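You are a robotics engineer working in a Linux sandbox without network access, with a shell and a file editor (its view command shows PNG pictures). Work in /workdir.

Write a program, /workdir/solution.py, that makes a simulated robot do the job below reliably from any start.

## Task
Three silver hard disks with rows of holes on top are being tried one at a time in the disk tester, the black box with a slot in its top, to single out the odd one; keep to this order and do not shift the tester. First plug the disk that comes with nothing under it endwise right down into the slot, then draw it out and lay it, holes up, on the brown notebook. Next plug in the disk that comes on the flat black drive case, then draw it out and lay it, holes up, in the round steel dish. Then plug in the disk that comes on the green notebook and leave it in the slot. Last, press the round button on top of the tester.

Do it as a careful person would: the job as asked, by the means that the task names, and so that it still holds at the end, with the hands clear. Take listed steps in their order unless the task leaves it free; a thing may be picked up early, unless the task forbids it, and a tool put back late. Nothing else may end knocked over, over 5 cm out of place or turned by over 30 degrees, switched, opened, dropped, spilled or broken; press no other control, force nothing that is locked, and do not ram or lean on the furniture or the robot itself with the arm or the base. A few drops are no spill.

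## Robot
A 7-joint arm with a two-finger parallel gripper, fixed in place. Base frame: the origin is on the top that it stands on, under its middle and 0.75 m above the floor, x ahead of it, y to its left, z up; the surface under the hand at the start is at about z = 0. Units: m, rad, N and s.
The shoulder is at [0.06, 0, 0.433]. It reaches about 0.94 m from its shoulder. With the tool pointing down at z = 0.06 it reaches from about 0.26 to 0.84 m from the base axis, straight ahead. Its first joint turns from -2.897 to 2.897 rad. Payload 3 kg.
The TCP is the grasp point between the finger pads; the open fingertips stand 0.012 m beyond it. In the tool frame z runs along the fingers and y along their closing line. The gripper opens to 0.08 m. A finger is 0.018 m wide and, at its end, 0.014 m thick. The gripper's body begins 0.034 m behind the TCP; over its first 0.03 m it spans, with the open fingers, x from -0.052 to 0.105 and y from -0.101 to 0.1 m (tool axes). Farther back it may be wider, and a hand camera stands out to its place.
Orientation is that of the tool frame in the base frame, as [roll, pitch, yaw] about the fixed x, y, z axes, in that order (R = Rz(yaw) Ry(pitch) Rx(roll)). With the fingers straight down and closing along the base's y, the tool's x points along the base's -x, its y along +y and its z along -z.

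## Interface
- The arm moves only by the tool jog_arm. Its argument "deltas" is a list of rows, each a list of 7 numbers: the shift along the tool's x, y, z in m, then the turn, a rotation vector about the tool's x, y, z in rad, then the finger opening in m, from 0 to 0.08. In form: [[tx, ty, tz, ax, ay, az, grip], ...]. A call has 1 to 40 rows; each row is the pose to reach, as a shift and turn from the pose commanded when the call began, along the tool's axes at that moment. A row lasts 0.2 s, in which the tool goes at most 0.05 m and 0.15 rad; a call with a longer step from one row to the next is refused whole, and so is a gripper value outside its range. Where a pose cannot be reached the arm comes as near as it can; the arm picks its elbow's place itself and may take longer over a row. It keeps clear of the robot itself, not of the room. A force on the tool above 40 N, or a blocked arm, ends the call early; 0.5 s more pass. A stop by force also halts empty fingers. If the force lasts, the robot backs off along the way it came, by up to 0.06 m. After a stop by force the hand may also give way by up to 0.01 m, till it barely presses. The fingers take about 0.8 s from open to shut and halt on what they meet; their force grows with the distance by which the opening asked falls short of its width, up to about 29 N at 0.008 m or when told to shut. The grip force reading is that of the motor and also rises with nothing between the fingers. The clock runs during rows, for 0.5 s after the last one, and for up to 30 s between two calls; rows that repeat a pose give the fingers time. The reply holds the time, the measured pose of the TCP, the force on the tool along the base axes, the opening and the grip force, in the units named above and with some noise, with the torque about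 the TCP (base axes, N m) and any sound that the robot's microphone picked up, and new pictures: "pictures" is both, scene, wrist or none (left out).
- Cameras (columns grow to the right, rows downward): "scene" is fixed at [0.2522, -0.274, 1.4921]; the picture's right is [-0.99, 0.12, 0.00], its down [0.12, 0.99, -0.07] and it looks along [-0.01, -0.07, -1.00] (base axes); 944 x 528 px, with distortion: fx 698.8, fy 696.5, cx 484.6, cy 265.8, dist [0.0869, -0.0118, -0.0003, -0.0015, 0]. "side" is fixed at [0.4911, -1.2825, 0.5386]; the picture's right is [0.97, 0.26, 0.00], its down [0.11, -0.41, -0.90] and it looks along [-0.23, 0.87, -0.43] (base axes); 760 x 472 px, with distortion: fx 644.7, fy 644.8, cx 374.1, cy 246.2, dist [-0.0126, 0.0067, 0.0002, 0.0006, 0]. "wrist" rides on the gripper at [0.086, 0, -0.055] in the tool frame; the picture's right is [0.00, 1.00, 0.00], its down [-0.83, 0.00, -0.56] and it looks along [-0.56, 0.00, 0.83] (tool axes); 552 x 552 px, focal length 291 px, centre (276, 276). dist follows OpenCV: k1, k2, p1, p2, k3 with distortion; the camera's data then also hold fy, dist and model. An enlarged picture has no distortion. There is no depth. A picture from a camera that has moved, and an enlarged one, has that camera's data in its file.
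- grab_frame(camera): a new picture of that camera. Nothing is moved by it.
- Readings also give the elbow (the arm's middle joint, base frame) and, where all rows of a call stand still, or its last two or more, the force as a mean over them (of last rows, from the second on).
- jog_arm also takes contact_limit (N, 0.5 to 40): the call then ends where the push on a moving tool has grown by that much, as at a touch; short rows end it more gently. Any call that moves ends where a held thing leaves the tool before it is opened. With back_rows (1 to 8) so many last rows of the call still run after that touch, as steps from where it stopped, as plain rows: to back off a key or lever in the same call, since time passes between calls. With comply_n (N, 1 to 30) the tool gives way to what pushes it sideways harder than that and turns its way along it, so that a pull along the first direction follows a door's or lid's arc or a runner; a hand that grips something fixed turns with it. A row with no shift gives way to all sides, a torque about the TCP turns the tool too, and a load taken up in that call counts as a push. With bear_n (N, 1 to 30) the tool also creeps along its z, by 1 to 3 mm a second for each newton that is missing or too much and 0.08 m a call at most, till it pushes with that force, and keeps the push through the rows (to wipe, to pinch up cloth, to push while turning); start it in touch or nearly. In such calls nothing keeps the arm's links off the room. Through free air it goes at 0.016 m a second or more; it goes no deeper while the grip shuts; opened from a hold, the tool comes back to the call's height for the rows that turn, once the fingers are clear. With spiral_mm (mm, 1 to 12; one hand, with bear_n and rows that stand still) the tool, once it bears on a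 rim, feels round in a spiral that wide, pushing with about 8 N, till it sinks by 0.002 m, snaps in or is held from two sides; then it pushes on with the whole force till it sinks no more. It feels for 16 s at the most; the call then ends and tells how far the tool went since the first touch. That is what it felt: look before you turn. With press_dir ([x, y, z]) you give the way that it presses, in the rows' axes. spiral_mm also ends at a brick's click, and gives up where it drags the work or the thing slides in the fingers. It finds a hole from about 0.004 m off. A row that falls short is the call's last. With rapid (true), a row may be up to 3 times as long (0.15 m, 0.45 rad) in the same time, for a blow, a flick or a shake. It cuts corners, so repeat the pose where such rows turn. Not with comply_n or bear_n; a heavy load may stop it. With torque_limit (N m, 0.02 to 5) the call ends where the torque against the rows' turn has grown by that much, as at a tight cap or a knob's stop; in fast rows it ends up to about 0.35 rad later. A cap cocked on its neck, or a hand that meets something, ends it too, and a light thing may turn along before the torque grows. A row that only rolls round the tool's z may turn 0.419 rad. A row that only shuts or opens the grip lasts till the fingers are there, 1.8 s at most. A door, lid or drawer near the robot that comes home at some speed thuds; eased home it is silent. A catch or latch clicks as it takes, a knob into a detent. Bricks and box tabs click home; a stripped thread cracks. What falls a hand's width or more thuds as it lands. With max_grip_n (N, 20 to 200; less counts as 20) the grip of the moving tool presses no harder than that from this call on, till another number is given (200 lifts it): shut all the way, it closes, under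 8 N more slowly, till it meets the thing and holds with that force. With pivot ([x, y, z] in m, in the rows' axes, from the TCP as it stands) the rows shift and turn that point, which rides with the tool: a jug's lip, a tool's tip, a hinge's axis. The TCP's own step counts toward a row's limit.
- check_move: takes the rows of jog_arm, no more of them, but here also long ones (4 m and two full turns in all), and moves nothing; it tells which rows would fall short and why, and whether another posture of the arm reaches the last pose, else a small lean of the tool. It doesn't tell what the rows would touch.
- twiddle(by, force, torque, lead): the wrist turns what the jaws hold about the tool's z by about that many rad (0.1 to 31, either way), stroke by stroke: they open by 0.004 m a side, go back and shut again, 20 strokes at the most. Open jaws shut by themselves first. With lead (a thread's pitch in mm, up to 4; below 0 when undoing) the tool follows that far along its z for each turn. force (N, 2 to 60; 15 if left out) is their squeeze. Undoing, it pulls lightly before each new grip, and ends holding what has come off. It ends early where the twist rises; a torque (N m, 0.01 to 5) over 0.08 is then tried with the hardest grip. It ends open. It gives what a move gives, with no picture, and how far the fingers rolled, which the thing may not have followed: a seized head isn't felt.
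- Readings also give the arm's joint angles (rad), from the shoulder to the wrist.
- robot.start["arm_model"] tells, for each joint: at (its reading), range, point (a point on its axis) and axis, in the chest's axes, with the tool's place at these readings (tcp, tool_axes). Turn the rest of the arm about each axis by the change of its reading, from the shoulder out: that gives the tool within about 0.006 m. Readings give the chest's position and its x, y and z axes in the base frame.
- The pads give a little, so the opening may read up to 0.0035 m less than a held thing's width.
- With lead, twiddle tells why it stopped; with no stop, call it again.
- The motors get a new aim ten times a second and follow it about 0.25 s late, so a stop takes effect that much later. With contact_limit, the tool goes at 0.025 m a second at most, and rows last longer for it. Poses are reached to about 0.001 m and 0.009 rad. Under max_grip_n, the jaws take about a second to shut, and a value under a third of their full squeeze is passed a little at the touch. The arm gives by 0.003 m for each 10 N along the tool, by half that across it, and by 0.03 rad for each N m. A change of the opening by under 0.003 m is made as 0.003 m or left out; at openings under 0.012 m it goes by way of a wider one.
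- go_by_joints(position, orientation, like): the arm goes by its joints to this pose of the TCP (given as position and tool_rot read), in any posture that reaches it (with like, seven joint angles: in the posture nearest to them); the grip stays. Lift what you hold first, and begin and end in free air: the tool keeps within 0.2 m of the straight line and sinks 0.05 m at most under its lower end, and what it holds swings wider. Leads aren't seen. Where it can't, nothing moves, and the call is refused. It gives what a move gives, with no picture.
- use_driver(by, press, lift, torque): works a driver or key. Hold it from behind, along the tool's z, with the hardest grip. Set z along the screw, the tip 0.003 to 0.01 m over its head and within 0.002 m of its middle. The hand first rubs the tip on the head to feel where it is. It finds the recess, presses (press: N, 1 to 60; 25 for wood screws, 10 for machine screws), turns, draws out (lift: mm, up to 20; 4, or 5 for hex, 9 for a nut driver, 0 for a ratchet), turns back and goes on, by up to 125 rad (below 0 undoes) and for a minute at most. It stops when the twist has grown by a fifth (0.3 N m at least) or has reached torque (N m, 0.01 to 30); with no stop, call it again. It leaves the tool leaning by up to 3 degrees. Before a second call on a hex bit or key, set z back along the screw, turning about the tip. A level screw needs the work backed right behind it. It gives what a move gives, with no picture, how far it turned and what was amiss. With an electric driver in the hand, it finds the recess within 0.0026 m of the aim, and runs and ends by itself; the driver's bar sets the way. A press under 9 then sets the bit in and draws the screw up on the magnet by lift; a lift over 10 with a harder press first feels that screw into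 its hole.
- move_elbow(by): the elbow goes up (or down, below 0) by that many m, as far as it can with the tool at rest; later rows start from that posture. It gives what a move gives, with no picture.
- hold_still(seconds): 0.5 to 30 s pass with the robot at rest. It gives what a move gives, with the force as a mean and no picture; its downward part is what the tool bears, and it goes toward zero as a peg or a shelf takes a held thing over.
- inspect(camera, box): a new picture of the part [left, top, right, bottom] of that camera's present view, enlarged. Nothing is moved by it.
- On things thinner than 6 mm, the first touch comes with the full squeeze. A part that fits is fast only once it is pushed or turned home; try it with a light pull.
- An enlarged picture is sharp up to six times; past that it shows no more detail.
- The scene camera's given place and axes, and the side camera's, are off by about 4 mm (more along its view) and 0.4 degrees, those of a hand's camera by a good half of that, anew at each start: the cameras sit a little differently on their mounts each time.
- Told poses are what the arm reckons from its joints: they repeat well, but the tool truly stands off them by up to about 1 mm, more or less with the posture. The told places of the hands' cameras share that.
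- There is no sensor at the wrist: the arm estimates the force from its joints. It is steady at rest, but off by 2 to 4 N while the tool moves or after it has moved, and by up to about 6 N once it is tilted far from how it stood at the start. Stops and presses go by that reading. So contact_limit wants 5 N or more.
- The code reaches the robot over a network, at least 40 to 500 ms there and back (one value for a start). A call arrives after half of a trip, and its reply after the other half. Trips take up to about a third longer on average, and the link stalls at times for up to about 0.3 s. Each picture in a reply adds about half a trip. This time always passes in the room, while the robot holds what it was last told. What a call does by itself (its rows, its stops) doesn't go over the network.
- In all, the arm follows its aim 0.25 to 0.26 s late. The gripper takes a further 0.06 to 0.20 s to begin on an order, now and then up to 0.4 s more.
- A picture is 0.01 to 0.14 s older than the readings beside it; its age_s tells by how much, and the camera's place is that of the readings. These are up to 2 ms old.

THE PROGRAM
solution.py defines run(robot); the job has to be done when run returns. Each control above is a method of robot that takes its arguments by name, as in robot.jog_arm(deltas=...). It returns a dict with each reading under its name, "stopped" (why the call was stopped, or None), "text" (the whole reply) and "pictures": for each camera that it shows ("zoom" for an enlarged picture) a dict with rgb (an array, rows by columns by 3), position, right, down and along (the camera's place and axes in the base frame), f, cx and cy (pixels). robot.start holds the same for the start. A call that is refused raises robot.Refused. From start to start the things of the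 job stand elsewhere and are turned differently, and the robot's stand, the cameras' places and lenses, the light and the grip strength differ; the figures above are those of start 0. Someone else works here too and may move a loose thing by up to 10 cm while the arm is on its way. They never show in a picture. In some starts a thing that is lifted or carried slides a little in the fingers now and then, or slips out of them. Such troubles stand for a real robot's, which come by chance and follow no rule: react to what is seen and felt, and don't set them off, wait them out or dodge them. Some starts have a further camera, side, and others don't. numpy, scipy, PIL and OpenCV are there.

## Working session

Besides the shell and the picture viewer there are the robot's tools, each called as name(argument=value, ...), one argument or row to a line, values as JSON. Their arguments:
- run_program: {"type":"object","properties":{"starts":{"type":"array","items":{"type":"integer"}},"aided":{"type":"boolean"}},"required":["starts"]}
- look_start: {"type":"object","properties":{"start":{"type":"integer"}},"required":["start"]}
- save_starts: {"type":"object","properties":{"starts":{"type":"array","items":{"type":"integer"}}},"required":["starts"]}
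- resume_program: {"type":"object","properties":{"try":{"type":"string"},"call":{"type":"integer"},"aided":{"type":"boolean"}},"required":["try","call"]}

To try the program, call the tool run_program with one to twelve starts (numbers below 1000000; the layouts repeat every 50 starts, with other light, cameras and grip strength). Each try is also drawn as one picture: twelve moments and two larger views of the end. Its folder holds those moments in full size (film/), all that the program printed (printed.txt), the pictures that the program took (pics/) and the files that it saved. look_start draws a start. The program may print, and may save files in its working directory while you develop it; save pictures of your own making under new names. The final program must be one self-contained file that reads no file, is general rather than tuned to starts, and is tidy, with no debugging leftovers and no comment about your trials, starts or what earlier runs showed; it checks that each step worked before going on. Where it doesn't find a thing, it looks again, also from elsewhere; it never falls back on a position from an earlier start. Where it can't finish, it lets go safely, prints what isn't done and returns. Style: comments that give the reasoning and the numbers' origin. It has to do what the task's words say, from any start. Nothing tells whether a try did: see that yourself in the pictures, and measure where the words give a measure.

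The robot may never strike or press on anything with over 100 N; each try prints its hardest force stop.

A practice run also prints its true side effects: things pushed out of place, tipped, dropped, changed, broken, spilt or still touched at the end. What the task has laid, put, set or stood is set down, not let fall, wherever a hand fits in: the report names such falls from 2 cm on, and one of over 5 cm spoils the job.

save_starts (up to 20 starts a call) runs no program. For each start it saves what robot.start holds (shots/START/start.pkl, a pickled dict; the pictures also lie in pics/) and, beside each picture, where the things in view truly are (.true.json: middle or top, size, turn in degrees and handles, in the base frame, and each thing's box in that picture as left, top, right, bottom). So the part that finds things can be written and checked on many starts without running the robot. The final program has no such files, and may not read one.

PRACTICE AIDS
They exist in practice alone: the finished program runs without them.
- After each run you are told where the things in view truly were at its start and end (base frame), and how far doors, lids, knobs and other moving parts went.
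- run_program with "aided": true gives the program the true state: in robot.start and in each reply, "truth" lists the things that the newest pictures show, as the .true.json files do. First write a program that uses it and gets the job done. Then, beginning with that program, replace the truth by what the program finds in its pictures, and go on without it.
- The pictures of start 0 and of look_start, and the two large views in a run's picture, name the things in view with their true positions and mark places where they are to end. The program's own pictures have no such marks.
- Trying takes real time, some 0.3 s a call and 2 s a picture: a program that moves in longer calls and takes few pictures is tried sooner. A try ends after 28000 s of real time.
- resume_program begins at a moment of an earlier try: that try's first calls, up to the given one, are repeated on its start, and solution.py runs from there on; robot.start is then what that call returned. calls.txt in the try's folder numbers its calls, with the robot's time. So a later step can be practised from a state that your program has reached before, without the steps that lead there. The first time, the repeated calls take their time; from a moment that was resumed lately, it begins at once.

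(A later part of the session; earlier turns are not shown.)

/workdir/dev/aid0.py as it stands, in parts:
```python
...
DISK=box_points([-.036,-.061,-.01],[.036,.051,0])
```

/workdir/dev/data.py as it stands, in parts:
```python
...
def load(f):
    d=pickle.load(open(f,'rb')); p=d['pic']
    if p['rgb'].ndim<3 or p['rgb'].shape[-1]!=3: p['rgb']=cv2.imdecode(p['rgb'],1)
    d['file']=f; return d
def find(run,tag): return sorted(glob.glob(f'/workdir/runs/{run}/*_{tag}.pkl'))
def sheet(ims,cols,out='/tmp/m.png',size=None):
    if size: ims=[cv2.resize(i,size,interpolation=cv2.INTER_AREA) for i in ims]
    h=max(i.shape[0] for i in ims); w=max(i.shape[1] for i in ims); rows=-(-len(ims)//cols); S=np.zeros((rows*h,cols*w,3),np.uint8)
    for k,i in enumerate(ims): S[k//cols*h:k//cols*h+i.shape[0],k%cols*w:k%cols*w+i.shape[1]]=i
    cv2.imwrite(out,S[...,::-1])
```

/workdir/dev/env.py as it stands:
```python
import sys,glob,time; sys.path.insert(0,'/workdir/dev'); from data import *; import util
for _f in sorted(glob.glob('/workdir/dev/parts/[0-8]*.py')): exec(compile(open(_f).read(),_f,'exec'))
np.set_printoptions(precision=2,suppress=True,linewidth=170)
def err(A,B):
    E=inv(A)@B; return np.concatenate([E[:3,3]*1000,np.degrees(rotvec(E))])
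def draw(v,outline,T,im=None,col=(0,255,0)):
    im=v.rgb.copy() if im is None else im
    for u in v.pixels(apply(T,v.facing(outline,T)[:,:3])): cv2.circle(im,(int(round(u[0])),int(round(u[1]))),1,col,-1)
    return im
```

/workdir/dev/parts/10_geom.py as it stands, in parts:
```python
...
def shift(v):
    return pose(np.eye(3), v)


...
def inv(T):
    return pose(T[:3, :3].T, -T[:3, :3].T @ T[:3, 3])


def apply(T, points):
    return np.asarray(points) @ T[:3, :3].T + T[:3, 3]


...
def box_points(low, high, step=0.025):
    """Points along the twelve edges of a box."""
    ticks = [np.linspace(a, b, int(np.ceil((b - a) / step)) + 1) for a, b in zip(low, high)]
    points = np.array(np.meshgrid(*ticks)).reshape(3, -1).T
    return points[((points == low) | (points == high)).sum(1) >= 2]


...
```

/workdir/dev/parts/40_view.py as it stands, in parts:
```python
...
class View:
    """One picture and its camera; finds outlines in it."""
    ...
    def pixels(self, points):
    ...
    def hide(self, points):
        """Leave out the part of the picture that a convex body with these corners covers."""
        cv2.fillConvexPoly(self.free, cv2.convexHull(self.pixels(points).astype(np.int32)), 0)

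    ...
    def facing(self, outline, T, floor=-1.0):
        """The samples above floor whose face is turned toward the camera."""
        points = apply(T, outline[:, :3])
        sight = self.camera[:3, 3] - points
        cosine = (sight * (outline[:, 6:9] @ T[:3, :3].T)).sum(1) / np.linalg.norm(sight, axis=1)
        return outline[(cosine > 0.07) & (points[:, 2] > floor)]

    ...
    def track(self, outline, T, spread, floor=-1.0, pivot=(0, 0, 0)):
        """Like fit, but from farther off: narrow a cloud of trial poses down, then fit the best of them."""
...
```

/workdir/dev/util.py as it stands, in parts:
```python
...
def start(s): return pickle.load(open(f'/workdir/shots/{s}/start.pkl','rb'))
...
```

View /workdir/start0/pics/000_scene.png

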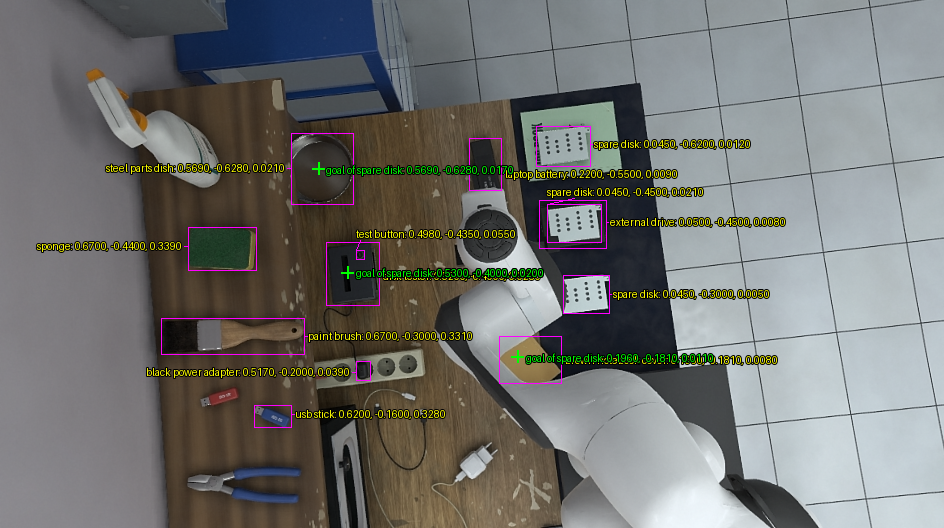

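```bash
cd /workdir; ls runs/017_start0 runs/017_start1 | head -150 | tr '\n' ' '; python3 -c "
exec(open('dev/env.py').read())
tags=['over','near','held','prestand','down','left','pregrip','held2','hover','hoverz','plugged','free']
sheet([load(find('017_start0',t)[0])['pic']['rgb'] for t in tags],4,size=(414,414))
"
```

```text
runs/017_start0: 01_scene.pkl 02_over.pkl 03_near.pkl 04_held.pkl 05_prestand.pkl 06_down.pkl 07_left.pkl 08_pregrip.pkl 09_near.pkl 10_held2.pkl 11_held2z.pkl 12_hover.pkl 13_hoverz.pkl 14_plugged.pkl 15_free.pkl 16_out.pkl 17_prestand.pkl 18_down.pkl 19_left.pkl 20_pregrip.pkl 21_near.pkl 22_held2.pkl 23_held2z.pkl 24_prelay.pkl 25_prelay2.pkl 26_laid.pkl 27_over.pkl 28_near.pkl 29_held.pkl 30_prestand.pkl 31_down.pkl 32_left.pkl 33_pregrip.pkl 34_near.pkl 35_held2.pkl 36_held2z.pkl 37_hover.pkl 38_hoverz.pkl 39_plugged.pkl 40_free.pkl 41_out.pkl 42_prestand.pkl 43_down.pkl 44_left.pkl 45_pregrip.pkl 46_near.pkl 47_held2.pkl 48_held2z.pkl 49_prelay.pkl 50_prelay2.pkl 51_laid.pkl 52_over.pkl 53_near.pkl 54_held.pkl 55_prestand.pkl 56_down.pkl 57_left.pkl 58_pregrip.pkl 59_near.pkl 60_held2.pkl 61_held2z.pkl 62_hover.pkl 63_hoverz.pkl 64_plugged.pkl 65_free.pkl 66_end.pkl 67_button.pkl 68_pressed.pkl 69_after.pkl calls.txt film film.png pics printed.txt solution.py  runs/017_start1: 01_scene.pkl 02_over.pkl 03_near.pkl 04_held.pkl 05_prestand.pkl 06_down.pkl 07_left.pkl 08_pregrip.pkl 09_near.pkl 10_held2.pkl 11_held2z.pkl 12_hover.pkl 13_hoverz.pkl 14_plugged.pkl 15_free.pkl 16_out.pkl 17_prestand.pkl 18_down.pkl 19_left.pkl 20_pregrip.pkl 21_near.pkl 22_held2.pkl 23_held2z.pkl 24_prelay.pkl 25_prelay2.pkl 26_laid.pkl 27_over.pkl 28_near.pkl 29_held.pkl 30_prestand.pkl 31_down.pkl 32_left.pkl 33_pregrip.pkl 34_near.pkl 35_held2.pkl 36_held2z.pkl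 37_hover.pkl 38_hoverz.pkl 39_plugged.pkl 40_free.pkl 41_out.pkl 42_prestand.pkl 43_down.pkl 44_left.pkl 45_pregrip.pkl 46_near.pkl 47_held2.pkl 48_held2z.pkl 49_prelay.pkl 50_prelay2.pkl 51_laid.pkl 52_over.pkl 53_near.pkl 54_held.pkl 55_prestand.pkl 56_down.pkl 57_left.pkl 58_pregrip.pkl 59_near.pkl 60_held2.pkl 61_held2z.pkl 62_hover.pkl 63_hoverz.pkl 64_plugged.pkl 65_free.pkl 66_end.pkl 67_button.pkl 68_pressed.pkl 69_after.pkl calls.txt film film.png 
```

View /tmp/m.png

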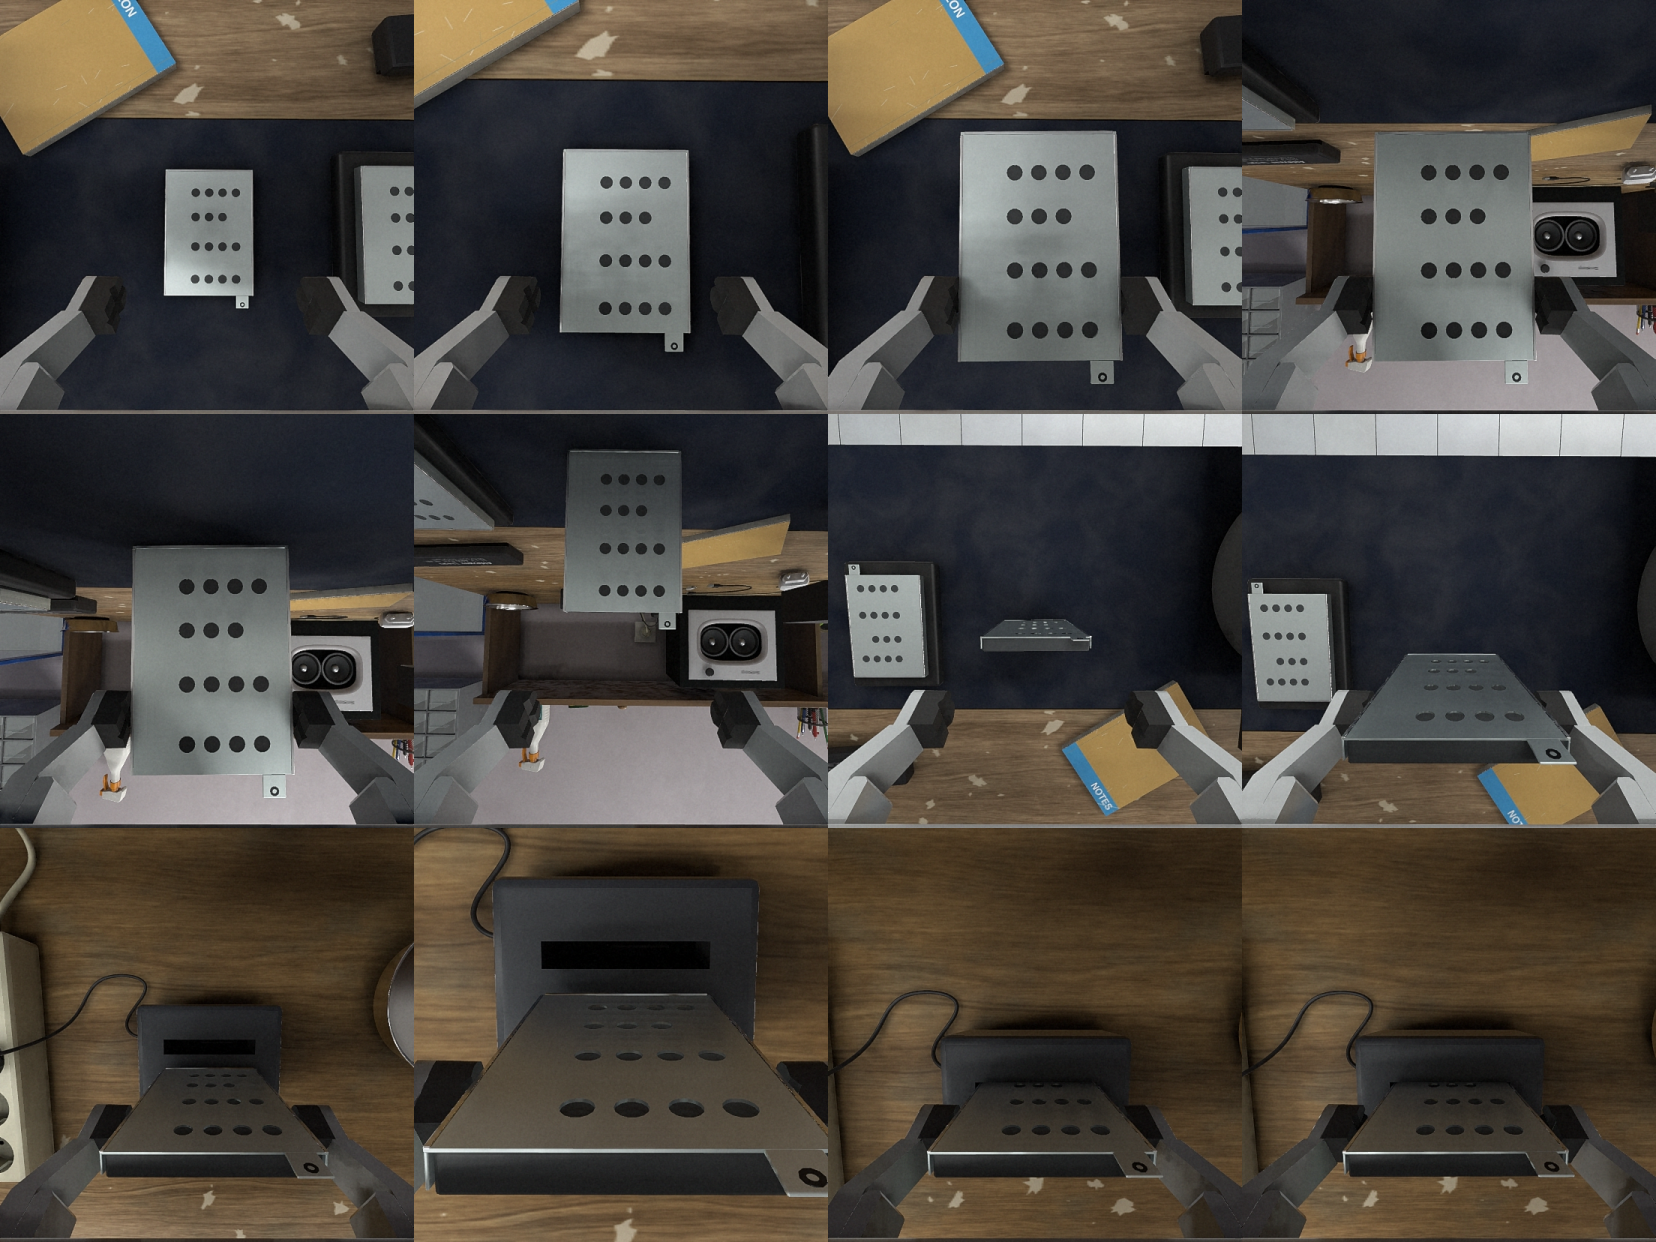

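```bash
cd /workdir; python3 -c "
exec(open('dev/env.py').read())
ims=[]
for r in ('017_start0','017_start2'):
  for k in (0,1):
    ims+=[load(find(r,t)[k])['pic']['rgb'] for t in ['prelay','prelay2','laid']]
ims+=[load(find('017_start0',t)[0])['pic']['rgb'] for t in ['out','end','button','pressed']]
sheet(ims,4,size=(380,380))
"; grep -n "heard" runs/017_start0/printed.txt | head; cat runs/017_start4/printed.txt | head -20; python3 -c "
import pickle; s=pickle.load(open('/workdir/shots/0/start.pkl','rb')); print(s.keys()); print({k:(v if k!='rgb' else v.shape) for k,v in s['pictures']['wrist'].items()})"
```

```text
124:   >> 352.5 stopped in row 12: the force on the tool changed by as much as was asked; the commanded pose now lies on the row's line, as far along as the tool got heard: click
  snap 1 scene 
plan 1.61 0.018 [-1.06  0.4   0.04  2.68  1.24  0.65  0.11]
  snap 2 over 
moved (np.float64(0.0008371712106582952), np.float64(0.0))
  snap 3 near 
  snap 4 held inhand err [-0.6  0.8  0.3] tilt 0 vs 0 o 0.0715
yaws [3.7 3.3 3.6 4.2 3.2]
plan 1.55 0.021 [-1.15  0.39 -0.    2.65  1.13  0.97 -3.02]
   >> 14.0 the held thing left the tool; the commanded pose is now the measured one stopped: the held thing left the tool; the commanded pose is now the measured one
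Traceback (most recent call last):
  File "solution.py", line 371, in run
    regrip(stand(S0,GF,GP),GP); plug()
           ~~~~~^^^^^^^^^^
  File "solution.py", line 343, in stand
    travel([raised(S@G,0.05),S@G]); snap('prestand'); a.move(raised(S@G,0.008)); a.lift(-0.014,0.002,6); say('stand'); snap('down')
    ~~~~~~^^^^^^^^^^^^^^^^^^^^^^^^
dict_keys(['stopped', 'text', 't', 'position', 'tool_rot', 'force', 'ft_torque', 'opening', 'grasp_force', 'joint angles', 'elbow', 'chest position', 'chest axes', 'pictures', 'arm_model'])
{'position': array([ 0.1524, -0.3755,  0.3985]), 'right': array([0.0031, 1.    , 0.0038]), 'down': array([ 0.8275, -0.0047,  0.5614]), 'along': array([ 0.5614,  0.0014, -0.8275]), 'f': 290.7, 'cx': 276.0, 'cy': 276.0, 'age_s': 0.101, 'rgb': (552, 552, 3)}
```

View /tmp/m.png

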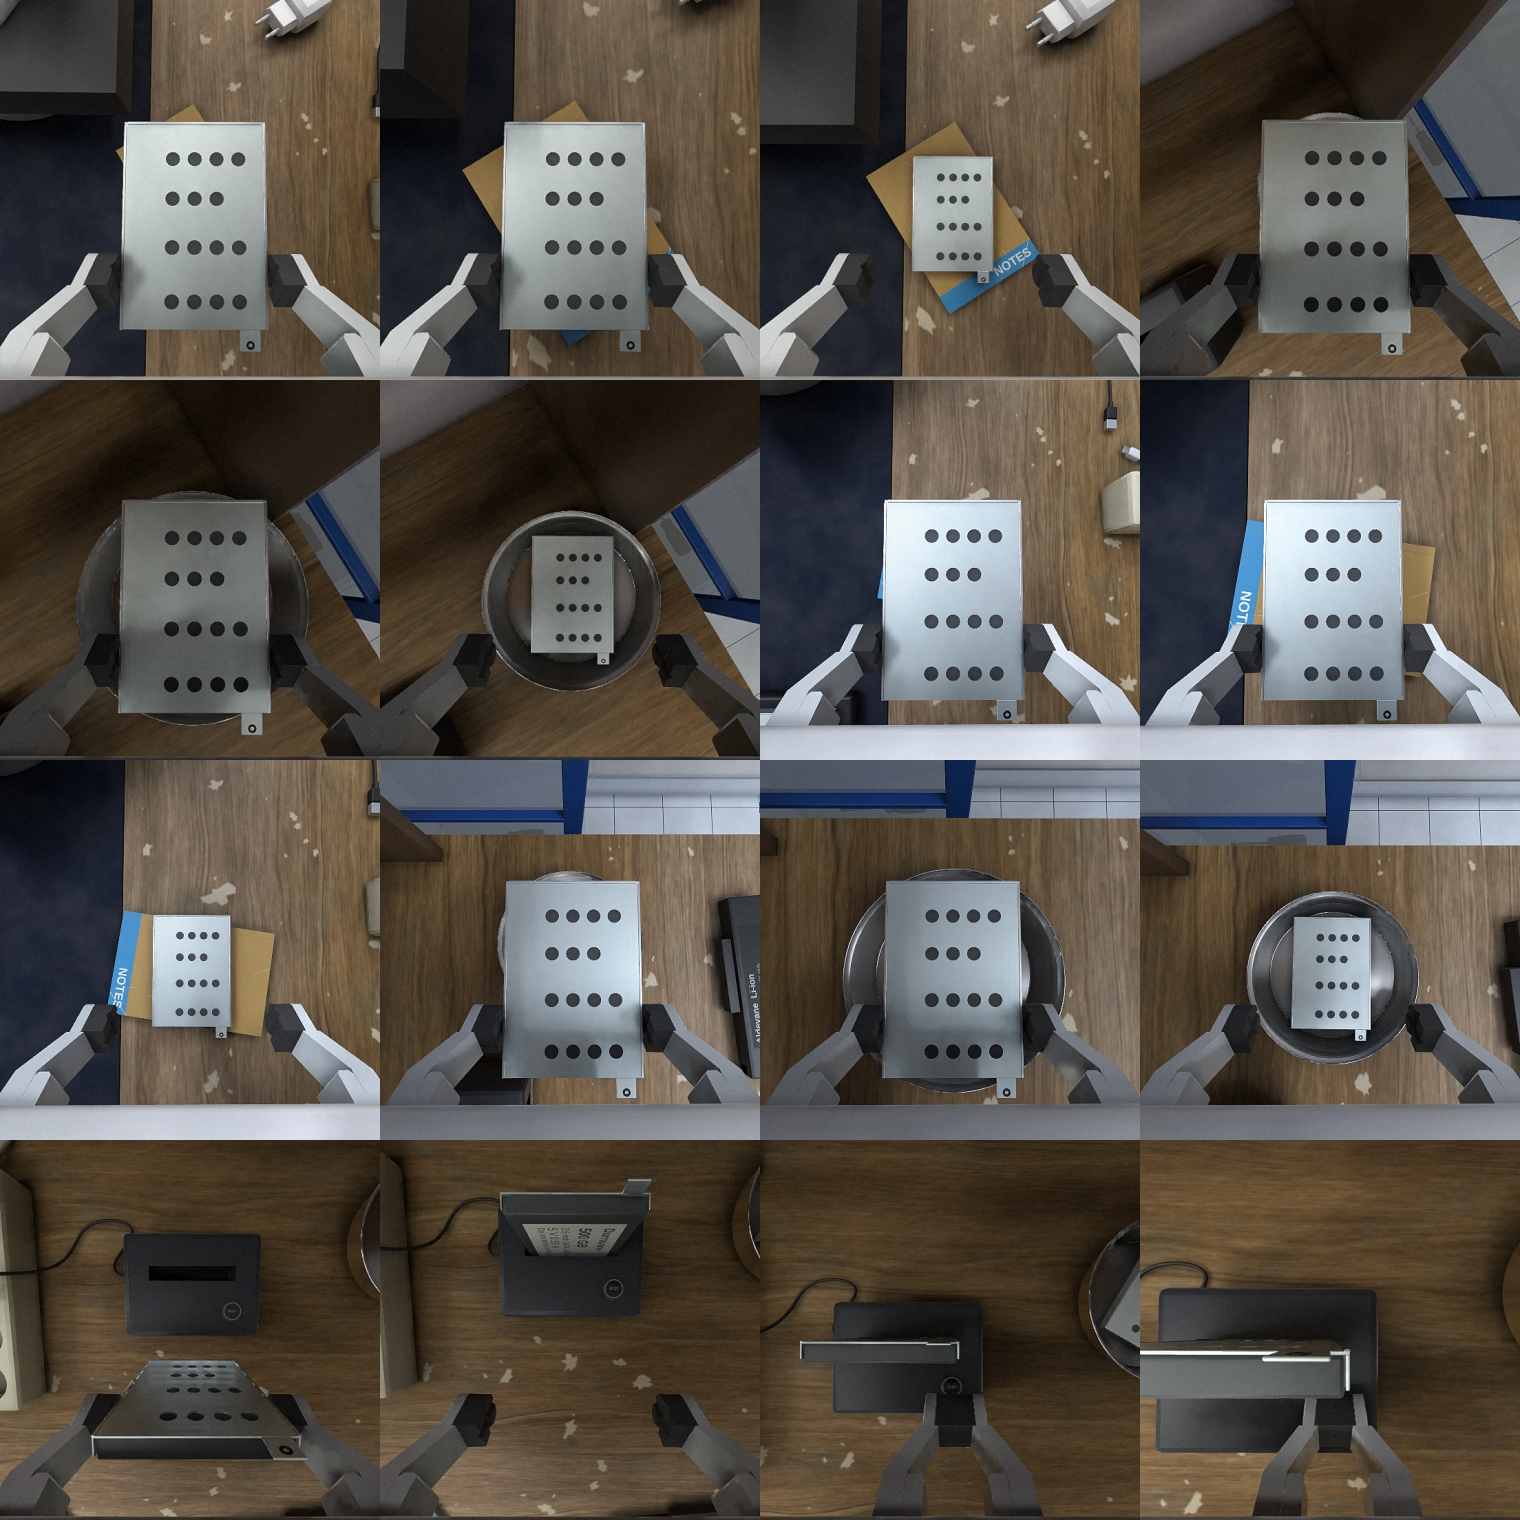

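```bash
cd /workdir; cat > dev/t_mask.py <<'EOF'
exec(open('/workdir/dev/env.py').read())
def hide_hand(v,T,o):
    for side in (1,-1):
        pad=box_points([-0.011,o/2,-0.013],[0.011,o/2+0.019,0.013],1)
        root=box_points([-0.013,o/2+0.002,-0.04],[0.013,o/2+0.04,-0.03],1)
        v.hide(apply(T,np.vstack([pad,root])*[1,side,1]))
    v.hide(apply(T,box_points([-0.03,-0.1,-0.05],[0.022,0.1,-0.033],1)))
ims=[]
for r,t in (('017_start0','over'),('017_start2','over'),('017_start1','held2'),('017_start3','over'),('017_start5','hover'),('017_start2','button')):
    d=load(find(r,t)[0]); v=View(d['pic']); hide_hand(v,d['T'],d['opening']); im=v.rgb.copy()
    cs,_=cv2.findContours(1-v.free,cv2.RETR_LIST,cv2.CHAIN_APPROX_NONE); cv2.drawContours(im,cs,-1,(255,0,0),1); ims.append(im[250:])
    print(r,d['pic']['f'],err(d['T'],v.told))
sheet(ims,3)
EOF
python3 dev/t_mask.py
```

```text
017_start0 290.7 [ 84.54  -0.88 -55.29 -26.5  -26.75  86.96]
017_start2 290.7 [ 86.1   -0.77 -54.34 -26.8  -26.85  87.03]
017_start1 290.7 [ 84.7   -0.4  -54.67 -26.74 -26.8   87.04]
017_start3 290.7 [ 86.39  -0.   -54.06 -26.8  -26.84  86.94]
017_start5 290.7 [ 85.03   0.85 -54.61 -26.86 -27.02  86.98]
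017_start2 290.7 [ 85.62  -0.49 -54.4  -26.81 -26.65  87.19]
```

View /tmp/m.png

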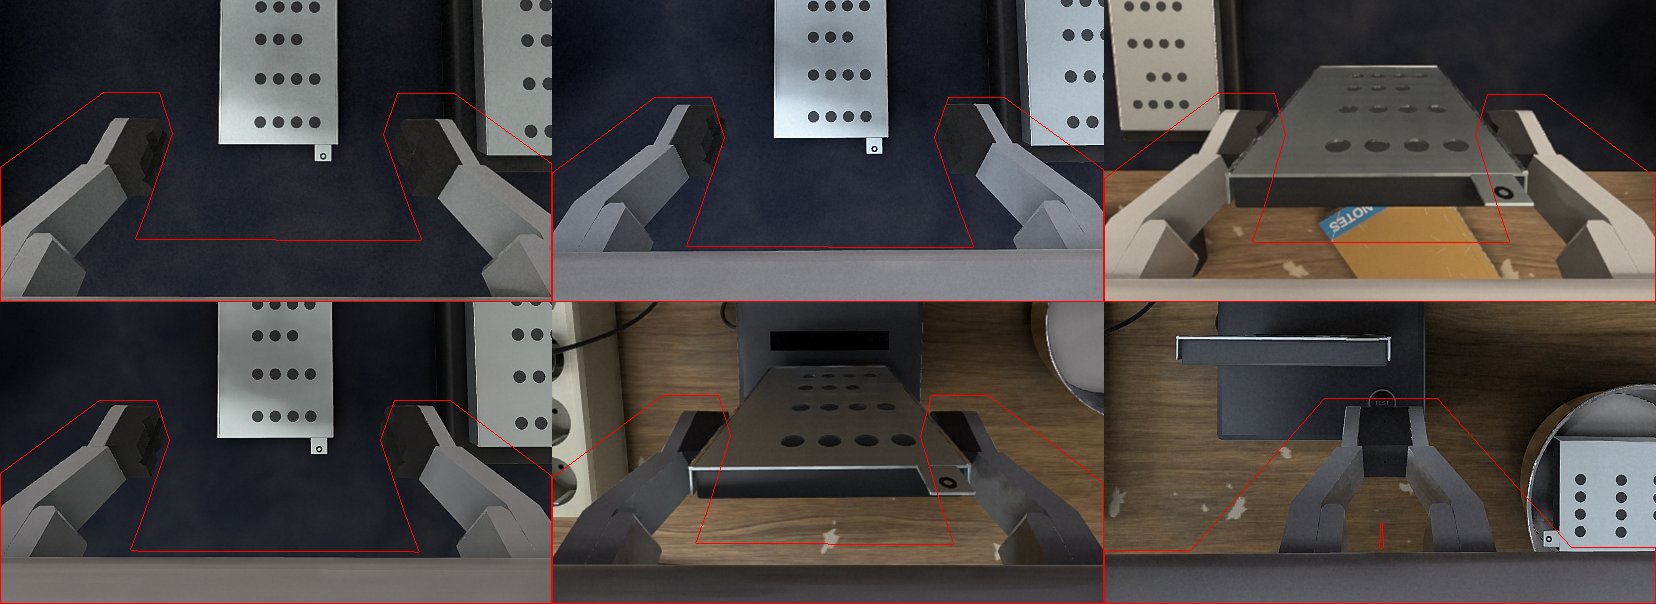

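```bash
cd /workdir; cat > dev/t_track.py <<'EOF'
exec(open('/workdir/dev/env.py').read())
def hide_hand(v,T,o):
    for side in (1,-1):
        pad=box_points([-0.010,o/2,-0.013],[0.010,o/2+0.018,0.013],1)
        root=box_points([-0.013,o/2+0.009,-0.04],[0.013,o/2+0.04,-0.03],1)
        v.hide(apply(T,np.vstack([pad,root])*[1,side,1]))
    v.hide(apply(T,box_points([-0.03,-0.1,-0.05],[0.02,0.1,-0.034],1)))
C=np.array([0,-0.005,-0.005])
def near_truth(d,D):
    ds=[t for t in d['truth'] if t['name']=='spare disk']
    return min(ds,key=lambda t:np.linalg.norm(t['centre']-apply(D,C))) if ds else None
mounts={}
for r in sys.argv[1:]:
    run='017_start'+r; E=[]
    for f in find(run,'near'):
        d=load(f); v=View(d['pic']); hide_hand(v,d['T'],d['opening'])
        sc,D=v.track(DISK,d['D'],[0.004,0.004,0.004,0.02,0.02,0.02]); t=near_truth(d,D)
        if sc>0.6: E.append(v.told[:3,:3].T@(t['centre']-apply(D,C)))
    m=np.median(E,0); mounts[r]=shift(m); print(run,'mount',m*1000,np.std(E,0)*1000,len(E))
    for tag in ('near','pregrip','left','free','held','prestand','down','held2','held2z','hover','hoverz','plugged','out','prelay2'):
        line=f'{tag:9s}'; t0=time.time()
        for f in find(run,tag):
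            d=load(f); v=View(d['pic'],mounts[r]); hide_hand(v,d['T'],d['opening'])
            if d['G'] is not None: N=d['T']@inv(d['G']); sc,D=v.track(DISK,N,[0.001,0.003,0.003,0.1,0.01,0.01],pivot=d['G'][:3,3],floor=0.056 if tag=='plugged' else -1)
            else: N=d['D']; sc,D=v.track(DISK,N,[0.004,0.004,0.004,0.02,0.02,0.02],floor=0.056 if tag=='free' else -1)
            t=near_truth(d,D); e=np.linalg.norm(apply(D,C)-t['centre'])*1000 if t else -1; a=np.degrees(np.arccos(np.clip(D[2,2],-1,1)))-t['tilt'] if t else 0
            line+=f' | {sc:.2f} {e:3.1f} {a:4.1f}'
        print(line)
pickle.dump(mounts,open('/tmp/mounts.pkl','wb'))
EOF
time python3 dev/t_track.py 0 1 2 3 5
```

```text
017_start0 mount [-2.68 -2.01  2.81] [1.1  0.91 2.49] 8
near      | 0.98 2.0  0.2 | 0.69 5.1 -0.6 | 0.97 1.0  0.5 | 0.98 2.2  0.2 | 0.65 5.9 -0.9 | 0.96 0.5  0.6 | 0.97 2.5  0.3 | 0.70 1.4 -0.3
pregrip   | 0.64 6.8 -0.6 | 0.97 0.9  0.4 | 0.58 7.3 -0.6 | 0.97 0.3  0.0 | 0.52 1.7 -0.9
left      | 0.90 0.7  0.1 | 0.59 7.8 -0.6 | 0.93 0.9  0.2 | 0.58 6.0 -0.6 | 0.91 1.4  0.2
free      | 0.83 3.5 -0.7 | 0.75 5.9 -0.1 | 0.82 4.0 -0.1
held      | 0.99 2.0  0.3 | 0.98 1.9  0.2 | 0.96 2.0  0.4
prestand  | 0.94 0.6  0.1 | 0.78 1.6 -0.8 | 0.96 1.5  0.1 | 0.76 1.7 -0.2 | 0.96 1.6  0.1
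down      | 0.94 1.7 -0.0 | 0.71 1.6 -0.4 | 0.92 1.0  0.2 | 0.70 4.7 -1.7 | 0.94 1.8  0.1
held2     | 0.80 0.7 -0.4 | 0.95 0.9  0.1 | 0.81 1.7 -0.3 | 0.96 1.3 -0.1 | 0.84 1.2 -0.4
held2z    | 0.79 1.7 -0.6 | 0.97 0.9  0.1 | 0.80 1.6 -0.2 | 0.97 1.0  0.0 | 0.84 1.2 -0.3
hover     | 0.89 2.1  0.2 | 0.85 2.8 -0.3 | 0.87 3.1 -0.4
hoverz    | 0.84 2.9 -0.4 | 0.82 5.0 -0.8 | 0.83 4.8 -1.3
plugged   | 0.85 2.8  0.3 | 0.89 2.2 -0.0 | 0.86 3.1  0.1
out       | 0.91 2.9  0.1 | 0.90 2.3  0.1
prelay2   | 0.98 1.6  0.2 | 0.98 2.2  0.3
017_start1 mount [ 1.24 -0.07  1.94] [0.33 0.39 2.13] 6
near      | 0.95 0.9  0.2 | 0.66 5.7 -1.1 | 0.94 0.6 -0.2 | 0.95 0.5  0.1 | 0.66 4.9 -0.8 | 0.24 173.5 89.2 | 0.95 0.3  0.3 | 0.67 0.3 -0.6
pregrip   | 0.55 10.5  0.8 | 0.93 1.1 -0.2 | 0.53 4.1 -0.8 | 0.24 186.4 89.6 | 0.50 0.5 -0.8
left      | 0.88 1.0 -0.1 | 0.58 11.2  1.2 | 0.91 1.4 -0.0 | 0.09 183.5 88.4 | 0.90 1.2 -0.0
free      | 0.81 1.0 -1.0 | 0.34 171.6 91.4 | 0.42 179.3 86.8
held      | 0.97 0.6  0.1 | 0.97 0.9  0.1 | 0.96 1.1  0.3
prestand  | 0.92 1.3 -0.1 | 0.77 1.5 -0.9 | 0.95 1.3 -0.4 | 0.23 201.9 96.0 | 0.95 1.8 -0.3
down      | 0.94 1.0 -0.8 | 0.74 1.5 -0.7 | 0.94 0.3 -1.0 | 0.17 179.8 67.4 | 0.91 1.0 -0.8
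held2     | 0.74 2.2 -0.9 | 0.95 1.1 -0.4 | 0.80 1.0 -0.7 | 0.33 208.3 87.0 | 0.34 55.2 16.2
held2z    | 0.75 3.4 -1.1 | 0.96 1.1 -0.0 | 0.81 1.0 -0.4 | 0.28 209.1 91.4 | 0.34 61.8 16.3
hover     | 0.85 1.2 -0.0 | 0.82 0.9 -0.9 | 0.22 214.2 99.5
hoverz    | 0.79 2.4 -0.8 | 0.82 1.6 -0.9 | 0.24 214.3 99.7
plugged   | 0.88 2.2 -0.6 | 0.81 0.8 -1.1 | 0.30 171.2 99.9
out       | 0.90 0.9 -0.5 | 0.48 262.9 105.7
prelay2   | 0.97 0.3  0.7 | 0.26 304.8  7.5
017_start2 mount [-1.25 -0.01 -4.69] [0.9  0.36 2.17] 8
near      | 0.99 1.1  0.2 | 0.65 4.3 -0.9 | 0.96 0.9  0.2 | 0.98 1.1  0.3 | 0.67 5.6 -0.3 | 0.97 1.0  0.9 | 0.97 1.0  0.3 | 0.69 1.4 -0.3
pregrip   | 0.58 3.0 -0.7 | 0.94 1.3  0.4 | 0.59 6.6 -0.2 | 0.98 0.8  0.1 | 0.45 5.0 -0.8
left      | 0.90 0.7  0.0 | 0.63 5.3 -0.2 | 0.94 0.3  0.3 | 0.61 7.7 -0.3 | 0.91 0.8  0.5
free      | 0.88 0.6 -0.9 | 0.87 1.6 -1.0 | 0.84 2.2 -0.9
held      | 0.98 0.6  0.3 | 0.98 0.8  0.2 | 0.96 1.1  0.3
prestand  | 0.94 0.5  0.3 | 0.85 1.4 -0.4 | 0.95 0.8 -0.0 | 0.76 4.0 -1.1 | 0.95 0.8 -0.2
down      | 0.93 0.2  0.2 | 0.80 1.3  0.1 | 0.95 0.9  0.1 | 0.73 4.4 -0.6 | 0.93 0.6 -0.1
held2     | 0.74 4.1 -1.1 | 0.97 0.6  0.2 | 0.80 1.2 -0.1 | 0.95 0.8  0.0 | 0.82 0.9  0.0
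held2z    | 0.78 3.1 -0.8 | 0.97 0.4  0.2 | 0.80 3.7 -0.7 | 0.96 0.6  0.2 | 0.84 1.0  0.0
hover     | 0.89 0.9 -0.1 | 0.90 0.6  0.3 | 0.89 0.5  0.1
hoverz    | 0.81 3.3 -0.9 | 0.80 2.8 -0.6 | 0.80 3.3 -0.8
plugged   | 0.88 0.9 -0.3 | 0.88 1.5 -1.1 | 0.88 0.8 -0.6
out       | 0.89 1.0  0.6 | 0.90 0.6  0.3
prelay2   | 0.98 0.7 -0.2 | 0.98 0.9 -0.2
017_start3 mount [ 1.16  2.   -2.27] [0.52 1.31 2.42] 5
near      | 0.98 0.5  0.2 | 0.12 65.0 -89.1 | 0.11 56.8 -89.9 | 0.98 0.7  0.2 | 0.68 6.6 -0.9 | 0.25 167.1 -90.1 | 0.97 0.3  0.2 | 0.68 2.7 -0.8
pregrip   | 0.16 69.4 -89.4 | 0.12 55.5 -91.0 | 0.66 5.0 -0.8 | 0.22 162.1 -90.4 | 0.47 5.2 -1.0
left      | 0.27 44.3 -90.9 | 0.13 62.6 -89.1 | 0.89 1.6  0.0 | 0.07 172.5 -91.4 | 0.91 1.8 -0.1
free      | 0.41 494.2 87.3 | 0.29 163.0 92.1 | 0.84 1.7 -1.2
held      | 0.98 0.6  0.2 | 0.98 0.8  0.1 | 0.96 0.7  0.1
prestand  | 0.97 1.6  0.2 | 0.20 103.4 -107.7 | 0.97 1.0 -0.5 | 0.19 196.8 -84.9 | 0.96 1.6 -0.4
down      | 0.95 1.9  0.5 | 0.25 51.0 -98.7 | 0.97 1.7 -0.6 | 0.14 167.4 -90.3 | 0.94 1.2 -0.5
held2     | 0.18 110.4 -76.5 | 0.09 117.8 -83.5 | 0.81 1.7 -0.7 | 0.35 200.6 -94.3 | 0.84 1.9 -0.4
held2z    | 0.18 110.4 -76.6 | 0.03 112.6 -90.6 | 0.77 3.4 -1.1 | 0.25 203.0 -90.5 | 0.87 1.9 -0.4
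hover     | 0.27 491.1 75.4 | 0.86 1.1 -0.3 | 0.86 0.5 -0.7
hoverz    | 0.24 479.6 98.8 | 0.81 2.2 -0.5 | 0.81 2.0 -0.7
plugged   | 0.46 496.9 104.9 | 0.88 0.8 -0.4 | 0.84 2.3 -1.3
out       | 0.38 429.2 101.0 | 0.41 251.3 104.5
prelay2   | 0.18 229.2 -179.6 | 0.24 326.1  0.9
017_start5 mount [-0.46 -0.69 -2.54] [0.58 0.89 2.49] 8
near      | 0.97 0.6  0.2 | 0.69 5.7 -1.2 | 0.95 1.8 -0.1 | 0.97 1.0  0.2 | 0.63 5.7 -1.2 | 0.95 1.0  0.5 | 0.97 0.9  0.2 | 0.63 1.3 -1.0
pregrip   | 0.52 3.7 -1.7 | 0.97 2.1  0.0 | 0.60 5.3 -1.0 | 0.96 1.5 -0.0 | 0.46 3.9 -1.4
left      | 0.90 1.0 -0.6 | 0.57 3.7 -0.3 | 0.91 1.2 -0.4 | 0.55 6.1 -0.0 | 0.90 1.2 -0.3
free      | 0.83 3.0 -0.2 | 0.84 2.2 -0.1 | 0.82 2.0 -1.0
held      | 0.99 1.1  0.2 | 0.98 1.6  0.2 | 0.97 0.9  0.4
prestand  | 0.91 0.3 -0.9 | 0.84 1.5 -0.5 | 0.94 1.3 -0.4 | 0.76 1.2 -1.3 | 0.95 1.0 -0.7
down      | 0.94 0.6 -1.0 | 0.78 3.9 -0.7 | 0.95 0.9 -0.6 | 0.71 1.2 -1.0 | 0.93 0.3 -0.3
held2     | 0.72 2.6 -1.5 | 0.96 1.4 -0.3 | 0.78 1.0 -1.0 | 0.95 0.9 -0.7 | 0.78 1.1 -0.8
held2z    | 0.80 1.7 -1.1 | 0.97 1.5 -0.0 | 0.78 3.1 -1.5 | 0.96 0.9 -0.5 | 0.84 1.0 -0.8
hover     | 0.86 2.5 -0.7 | 0.86 2.8 -0.6 | 0.86 2.3 -0.2
hoverz    | 0.79 2.6 -1.0 | 0.81 4.0 -0.7 | 0.83 3.2 -0.6
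plugged   | 0.87 2.6 -0.1 | 0.86 1.5 -0.0 | 0.85 2.9 -0.8
out       | 0.86 1.8 -0.6 | 0.85 1.4 -0.2
prelay2   | 0.99 1.6  0.3 | 0.98 1.4 -0.6
real	0m49.464s
user	0m47.772s
sys	0m2.803s
```

```bash
cd /workdir; cat > dev/t_ov.py <<'EOF'
exec(open('/workdir/dev/env.py').read())
mounts=pickle.load(open('/tmp/mounts.pkl','rb'))
def over(v,outline,Ts,k=3,pad=15):
    P=v.pixels(apply(Ts[0],outline[:,:3])); x0,y0=np.maximum(P.min(0).astype(int)-pad,0); x1,y1=P.max(0).astype(int)+pad
    im=cv2.resize((255*(v.rgb[y0:y1,x0:x1]/255.)**0.6).astype(np.uint8),None,fx=k,fy=k,interpolation=cv2.INTER_CUBIC)
    for T,c in zip(Ts,[(0,255,0),(255,0,0)]):
        for u in v.pixels(apply(T,v.facing(outline,T)[:,:3])): cv2.circle(im,(int((u[0]-x0+.5)*k),int((u[1]-y0+.5)*k)),1,c,-1)
    return im
if __name__=='__main__':
  ims=[]
  for r,tag,i in (('0','near',1),('0','near',7),('2','near',4),('0','hover',1)):
    d=load(find('017_start'+r,tag)[i]); v=View(d['pic'],mounts[r]); N=d['D'] if 'D' in d else d['T']@inv(d['G'])
    sc,D=v.track(DISK,N,[0.004,0.004,0.004,0.02,0.02,0.02]); print(sc,err(N,D)); ims.append(over(v,DISK,[D],k=4 if tag=='near' else 2.5))
  sheet(ims,2)
EOF
python3 dev/t_ov.py
```

```text
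0.6927874305944717 [-1.6   4.97 -0.41  0.63  0.3   0.38]
0.695485470026629 [-1.41 -0.32 -0.8   0.33 -0.23  0.07]
0.6672943546278722 [-0.3   5.49 -1.33  0.34  0.36  0.76]
0.8511493592251247 [-0.78  0.95 -1.03 -0.17  0.37 -0.21]
```

View /tmp/m.png

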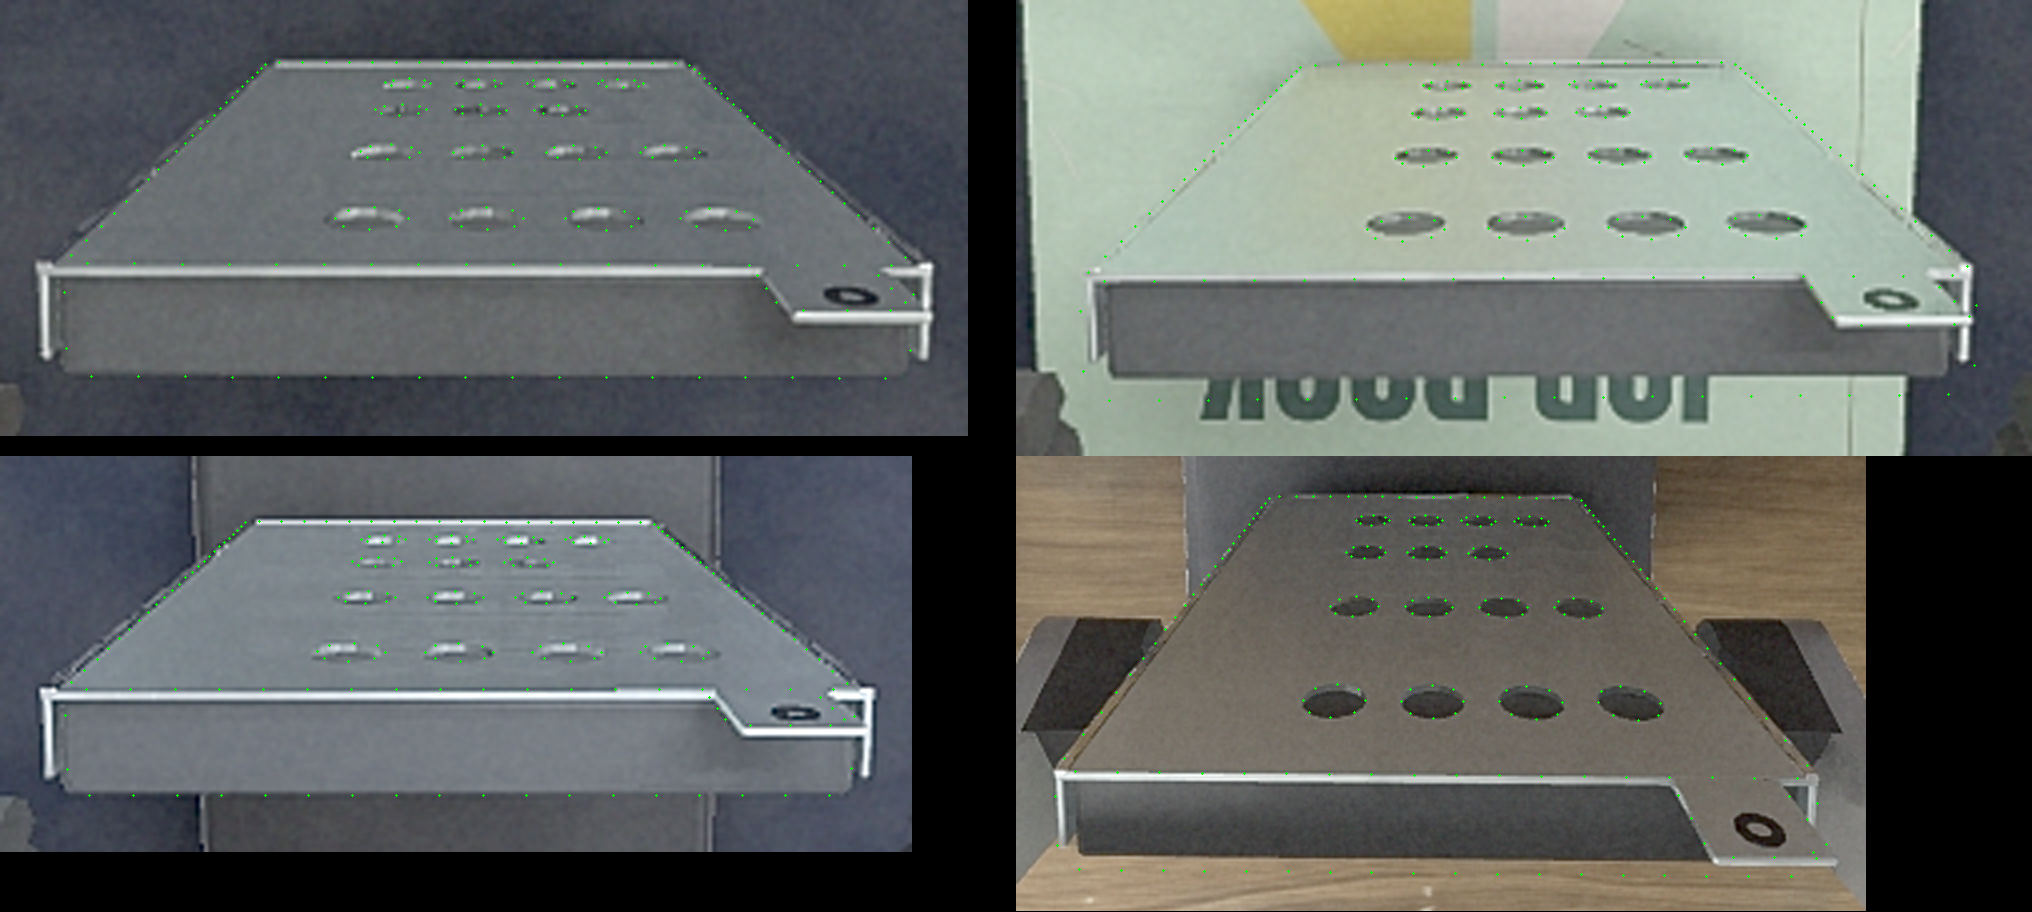

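```bash
cd /workdir; cat > dev/t_end.py <<'EOF'
exec(open('/workdir/dev/env.py').read())
mounts=pickle.load(open('/tmp/mounts.pkl','rb'))
H=DISK[:120]
def plane(v,D,o,ex,ey,xr,yr,res=0.00006):
    xs=np.arange(*xr,res); ys=np.arange(yr[1],yr[0],-res); G=np.array(o)+xs[None,:,None]*ex+ys[:,None,None]*ey
    im=cv2.remap((255*(v.rgb/255.)**0.6).astype(np.uint8),v.pixels(apply(D,G)).astype(np.float32),None,cv2.INTER_CUBIC)
    for k in range(-70,70):
        c=int(round((k*.001-xs[0])/res)); r=int(round((ys[0]-k*.001)/res))
        if 0<=c<len(xs): im[:8 if k%5 else 16,c]=(0,255,0); im[::int(.001/res)*2,c]=(0,255,0)
        if 0<=c<len(xs) and k%5==0: cv2.putText(im,str(k),(c-8,28),0,0.4,(255,255,0))
        if 0<=r<len(ys): im[r,:12]=(0,255,0); im[r,::40]=(0,255,0); cv2.putText(im,str(k),(14,r+4),0,0.35,(255,255,0))
    return im
ims=[]
for r,tag,i in (('0','hoverz',1),('2','hoverz',0),('0','out',0)):
    d=load(find('017_start'+r,tag)[i]); v=View(d['pic'],mounts[r]); N=d['T']@inv(d['G'])
    sc,D=v.track(H,N,[0.002,0.003,0.003,0.03,0.01,0.01]); print(sc,err(N,D)); ims.append(plane(v,D,[0,-0.051,0],X,Z,(-0.042,0.042),(-0.013,0.004)))
d=load(find('017_start0','hoverz')[1]); v=View(d['pic'],mounts['0']); N=d['T']@inv(d['G']); sc,D=v.track(H,N,[0.002,0.003,0.003,0.03,0.01,0.01])
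ims.append(plane(v,D,[0,0,0],X,Y,(-0.042,0.042),(0.022,0.06)))
sheet(ims[:3]+[ims[3][:283],ims[3][283:566]],1)
EOF
python3 dev/t_end.py
```

```text
0.8506285364851248 [-0.61  1.61 -1.76 -0.15 -0.04 -0.26]
0.854385338822408 [-0.55  0.25  0.43 -0.35 -0.26  0.06]
0.9375266857857566 [-1.    0.05 -1.51 -0.03  0.28  0.35]
```

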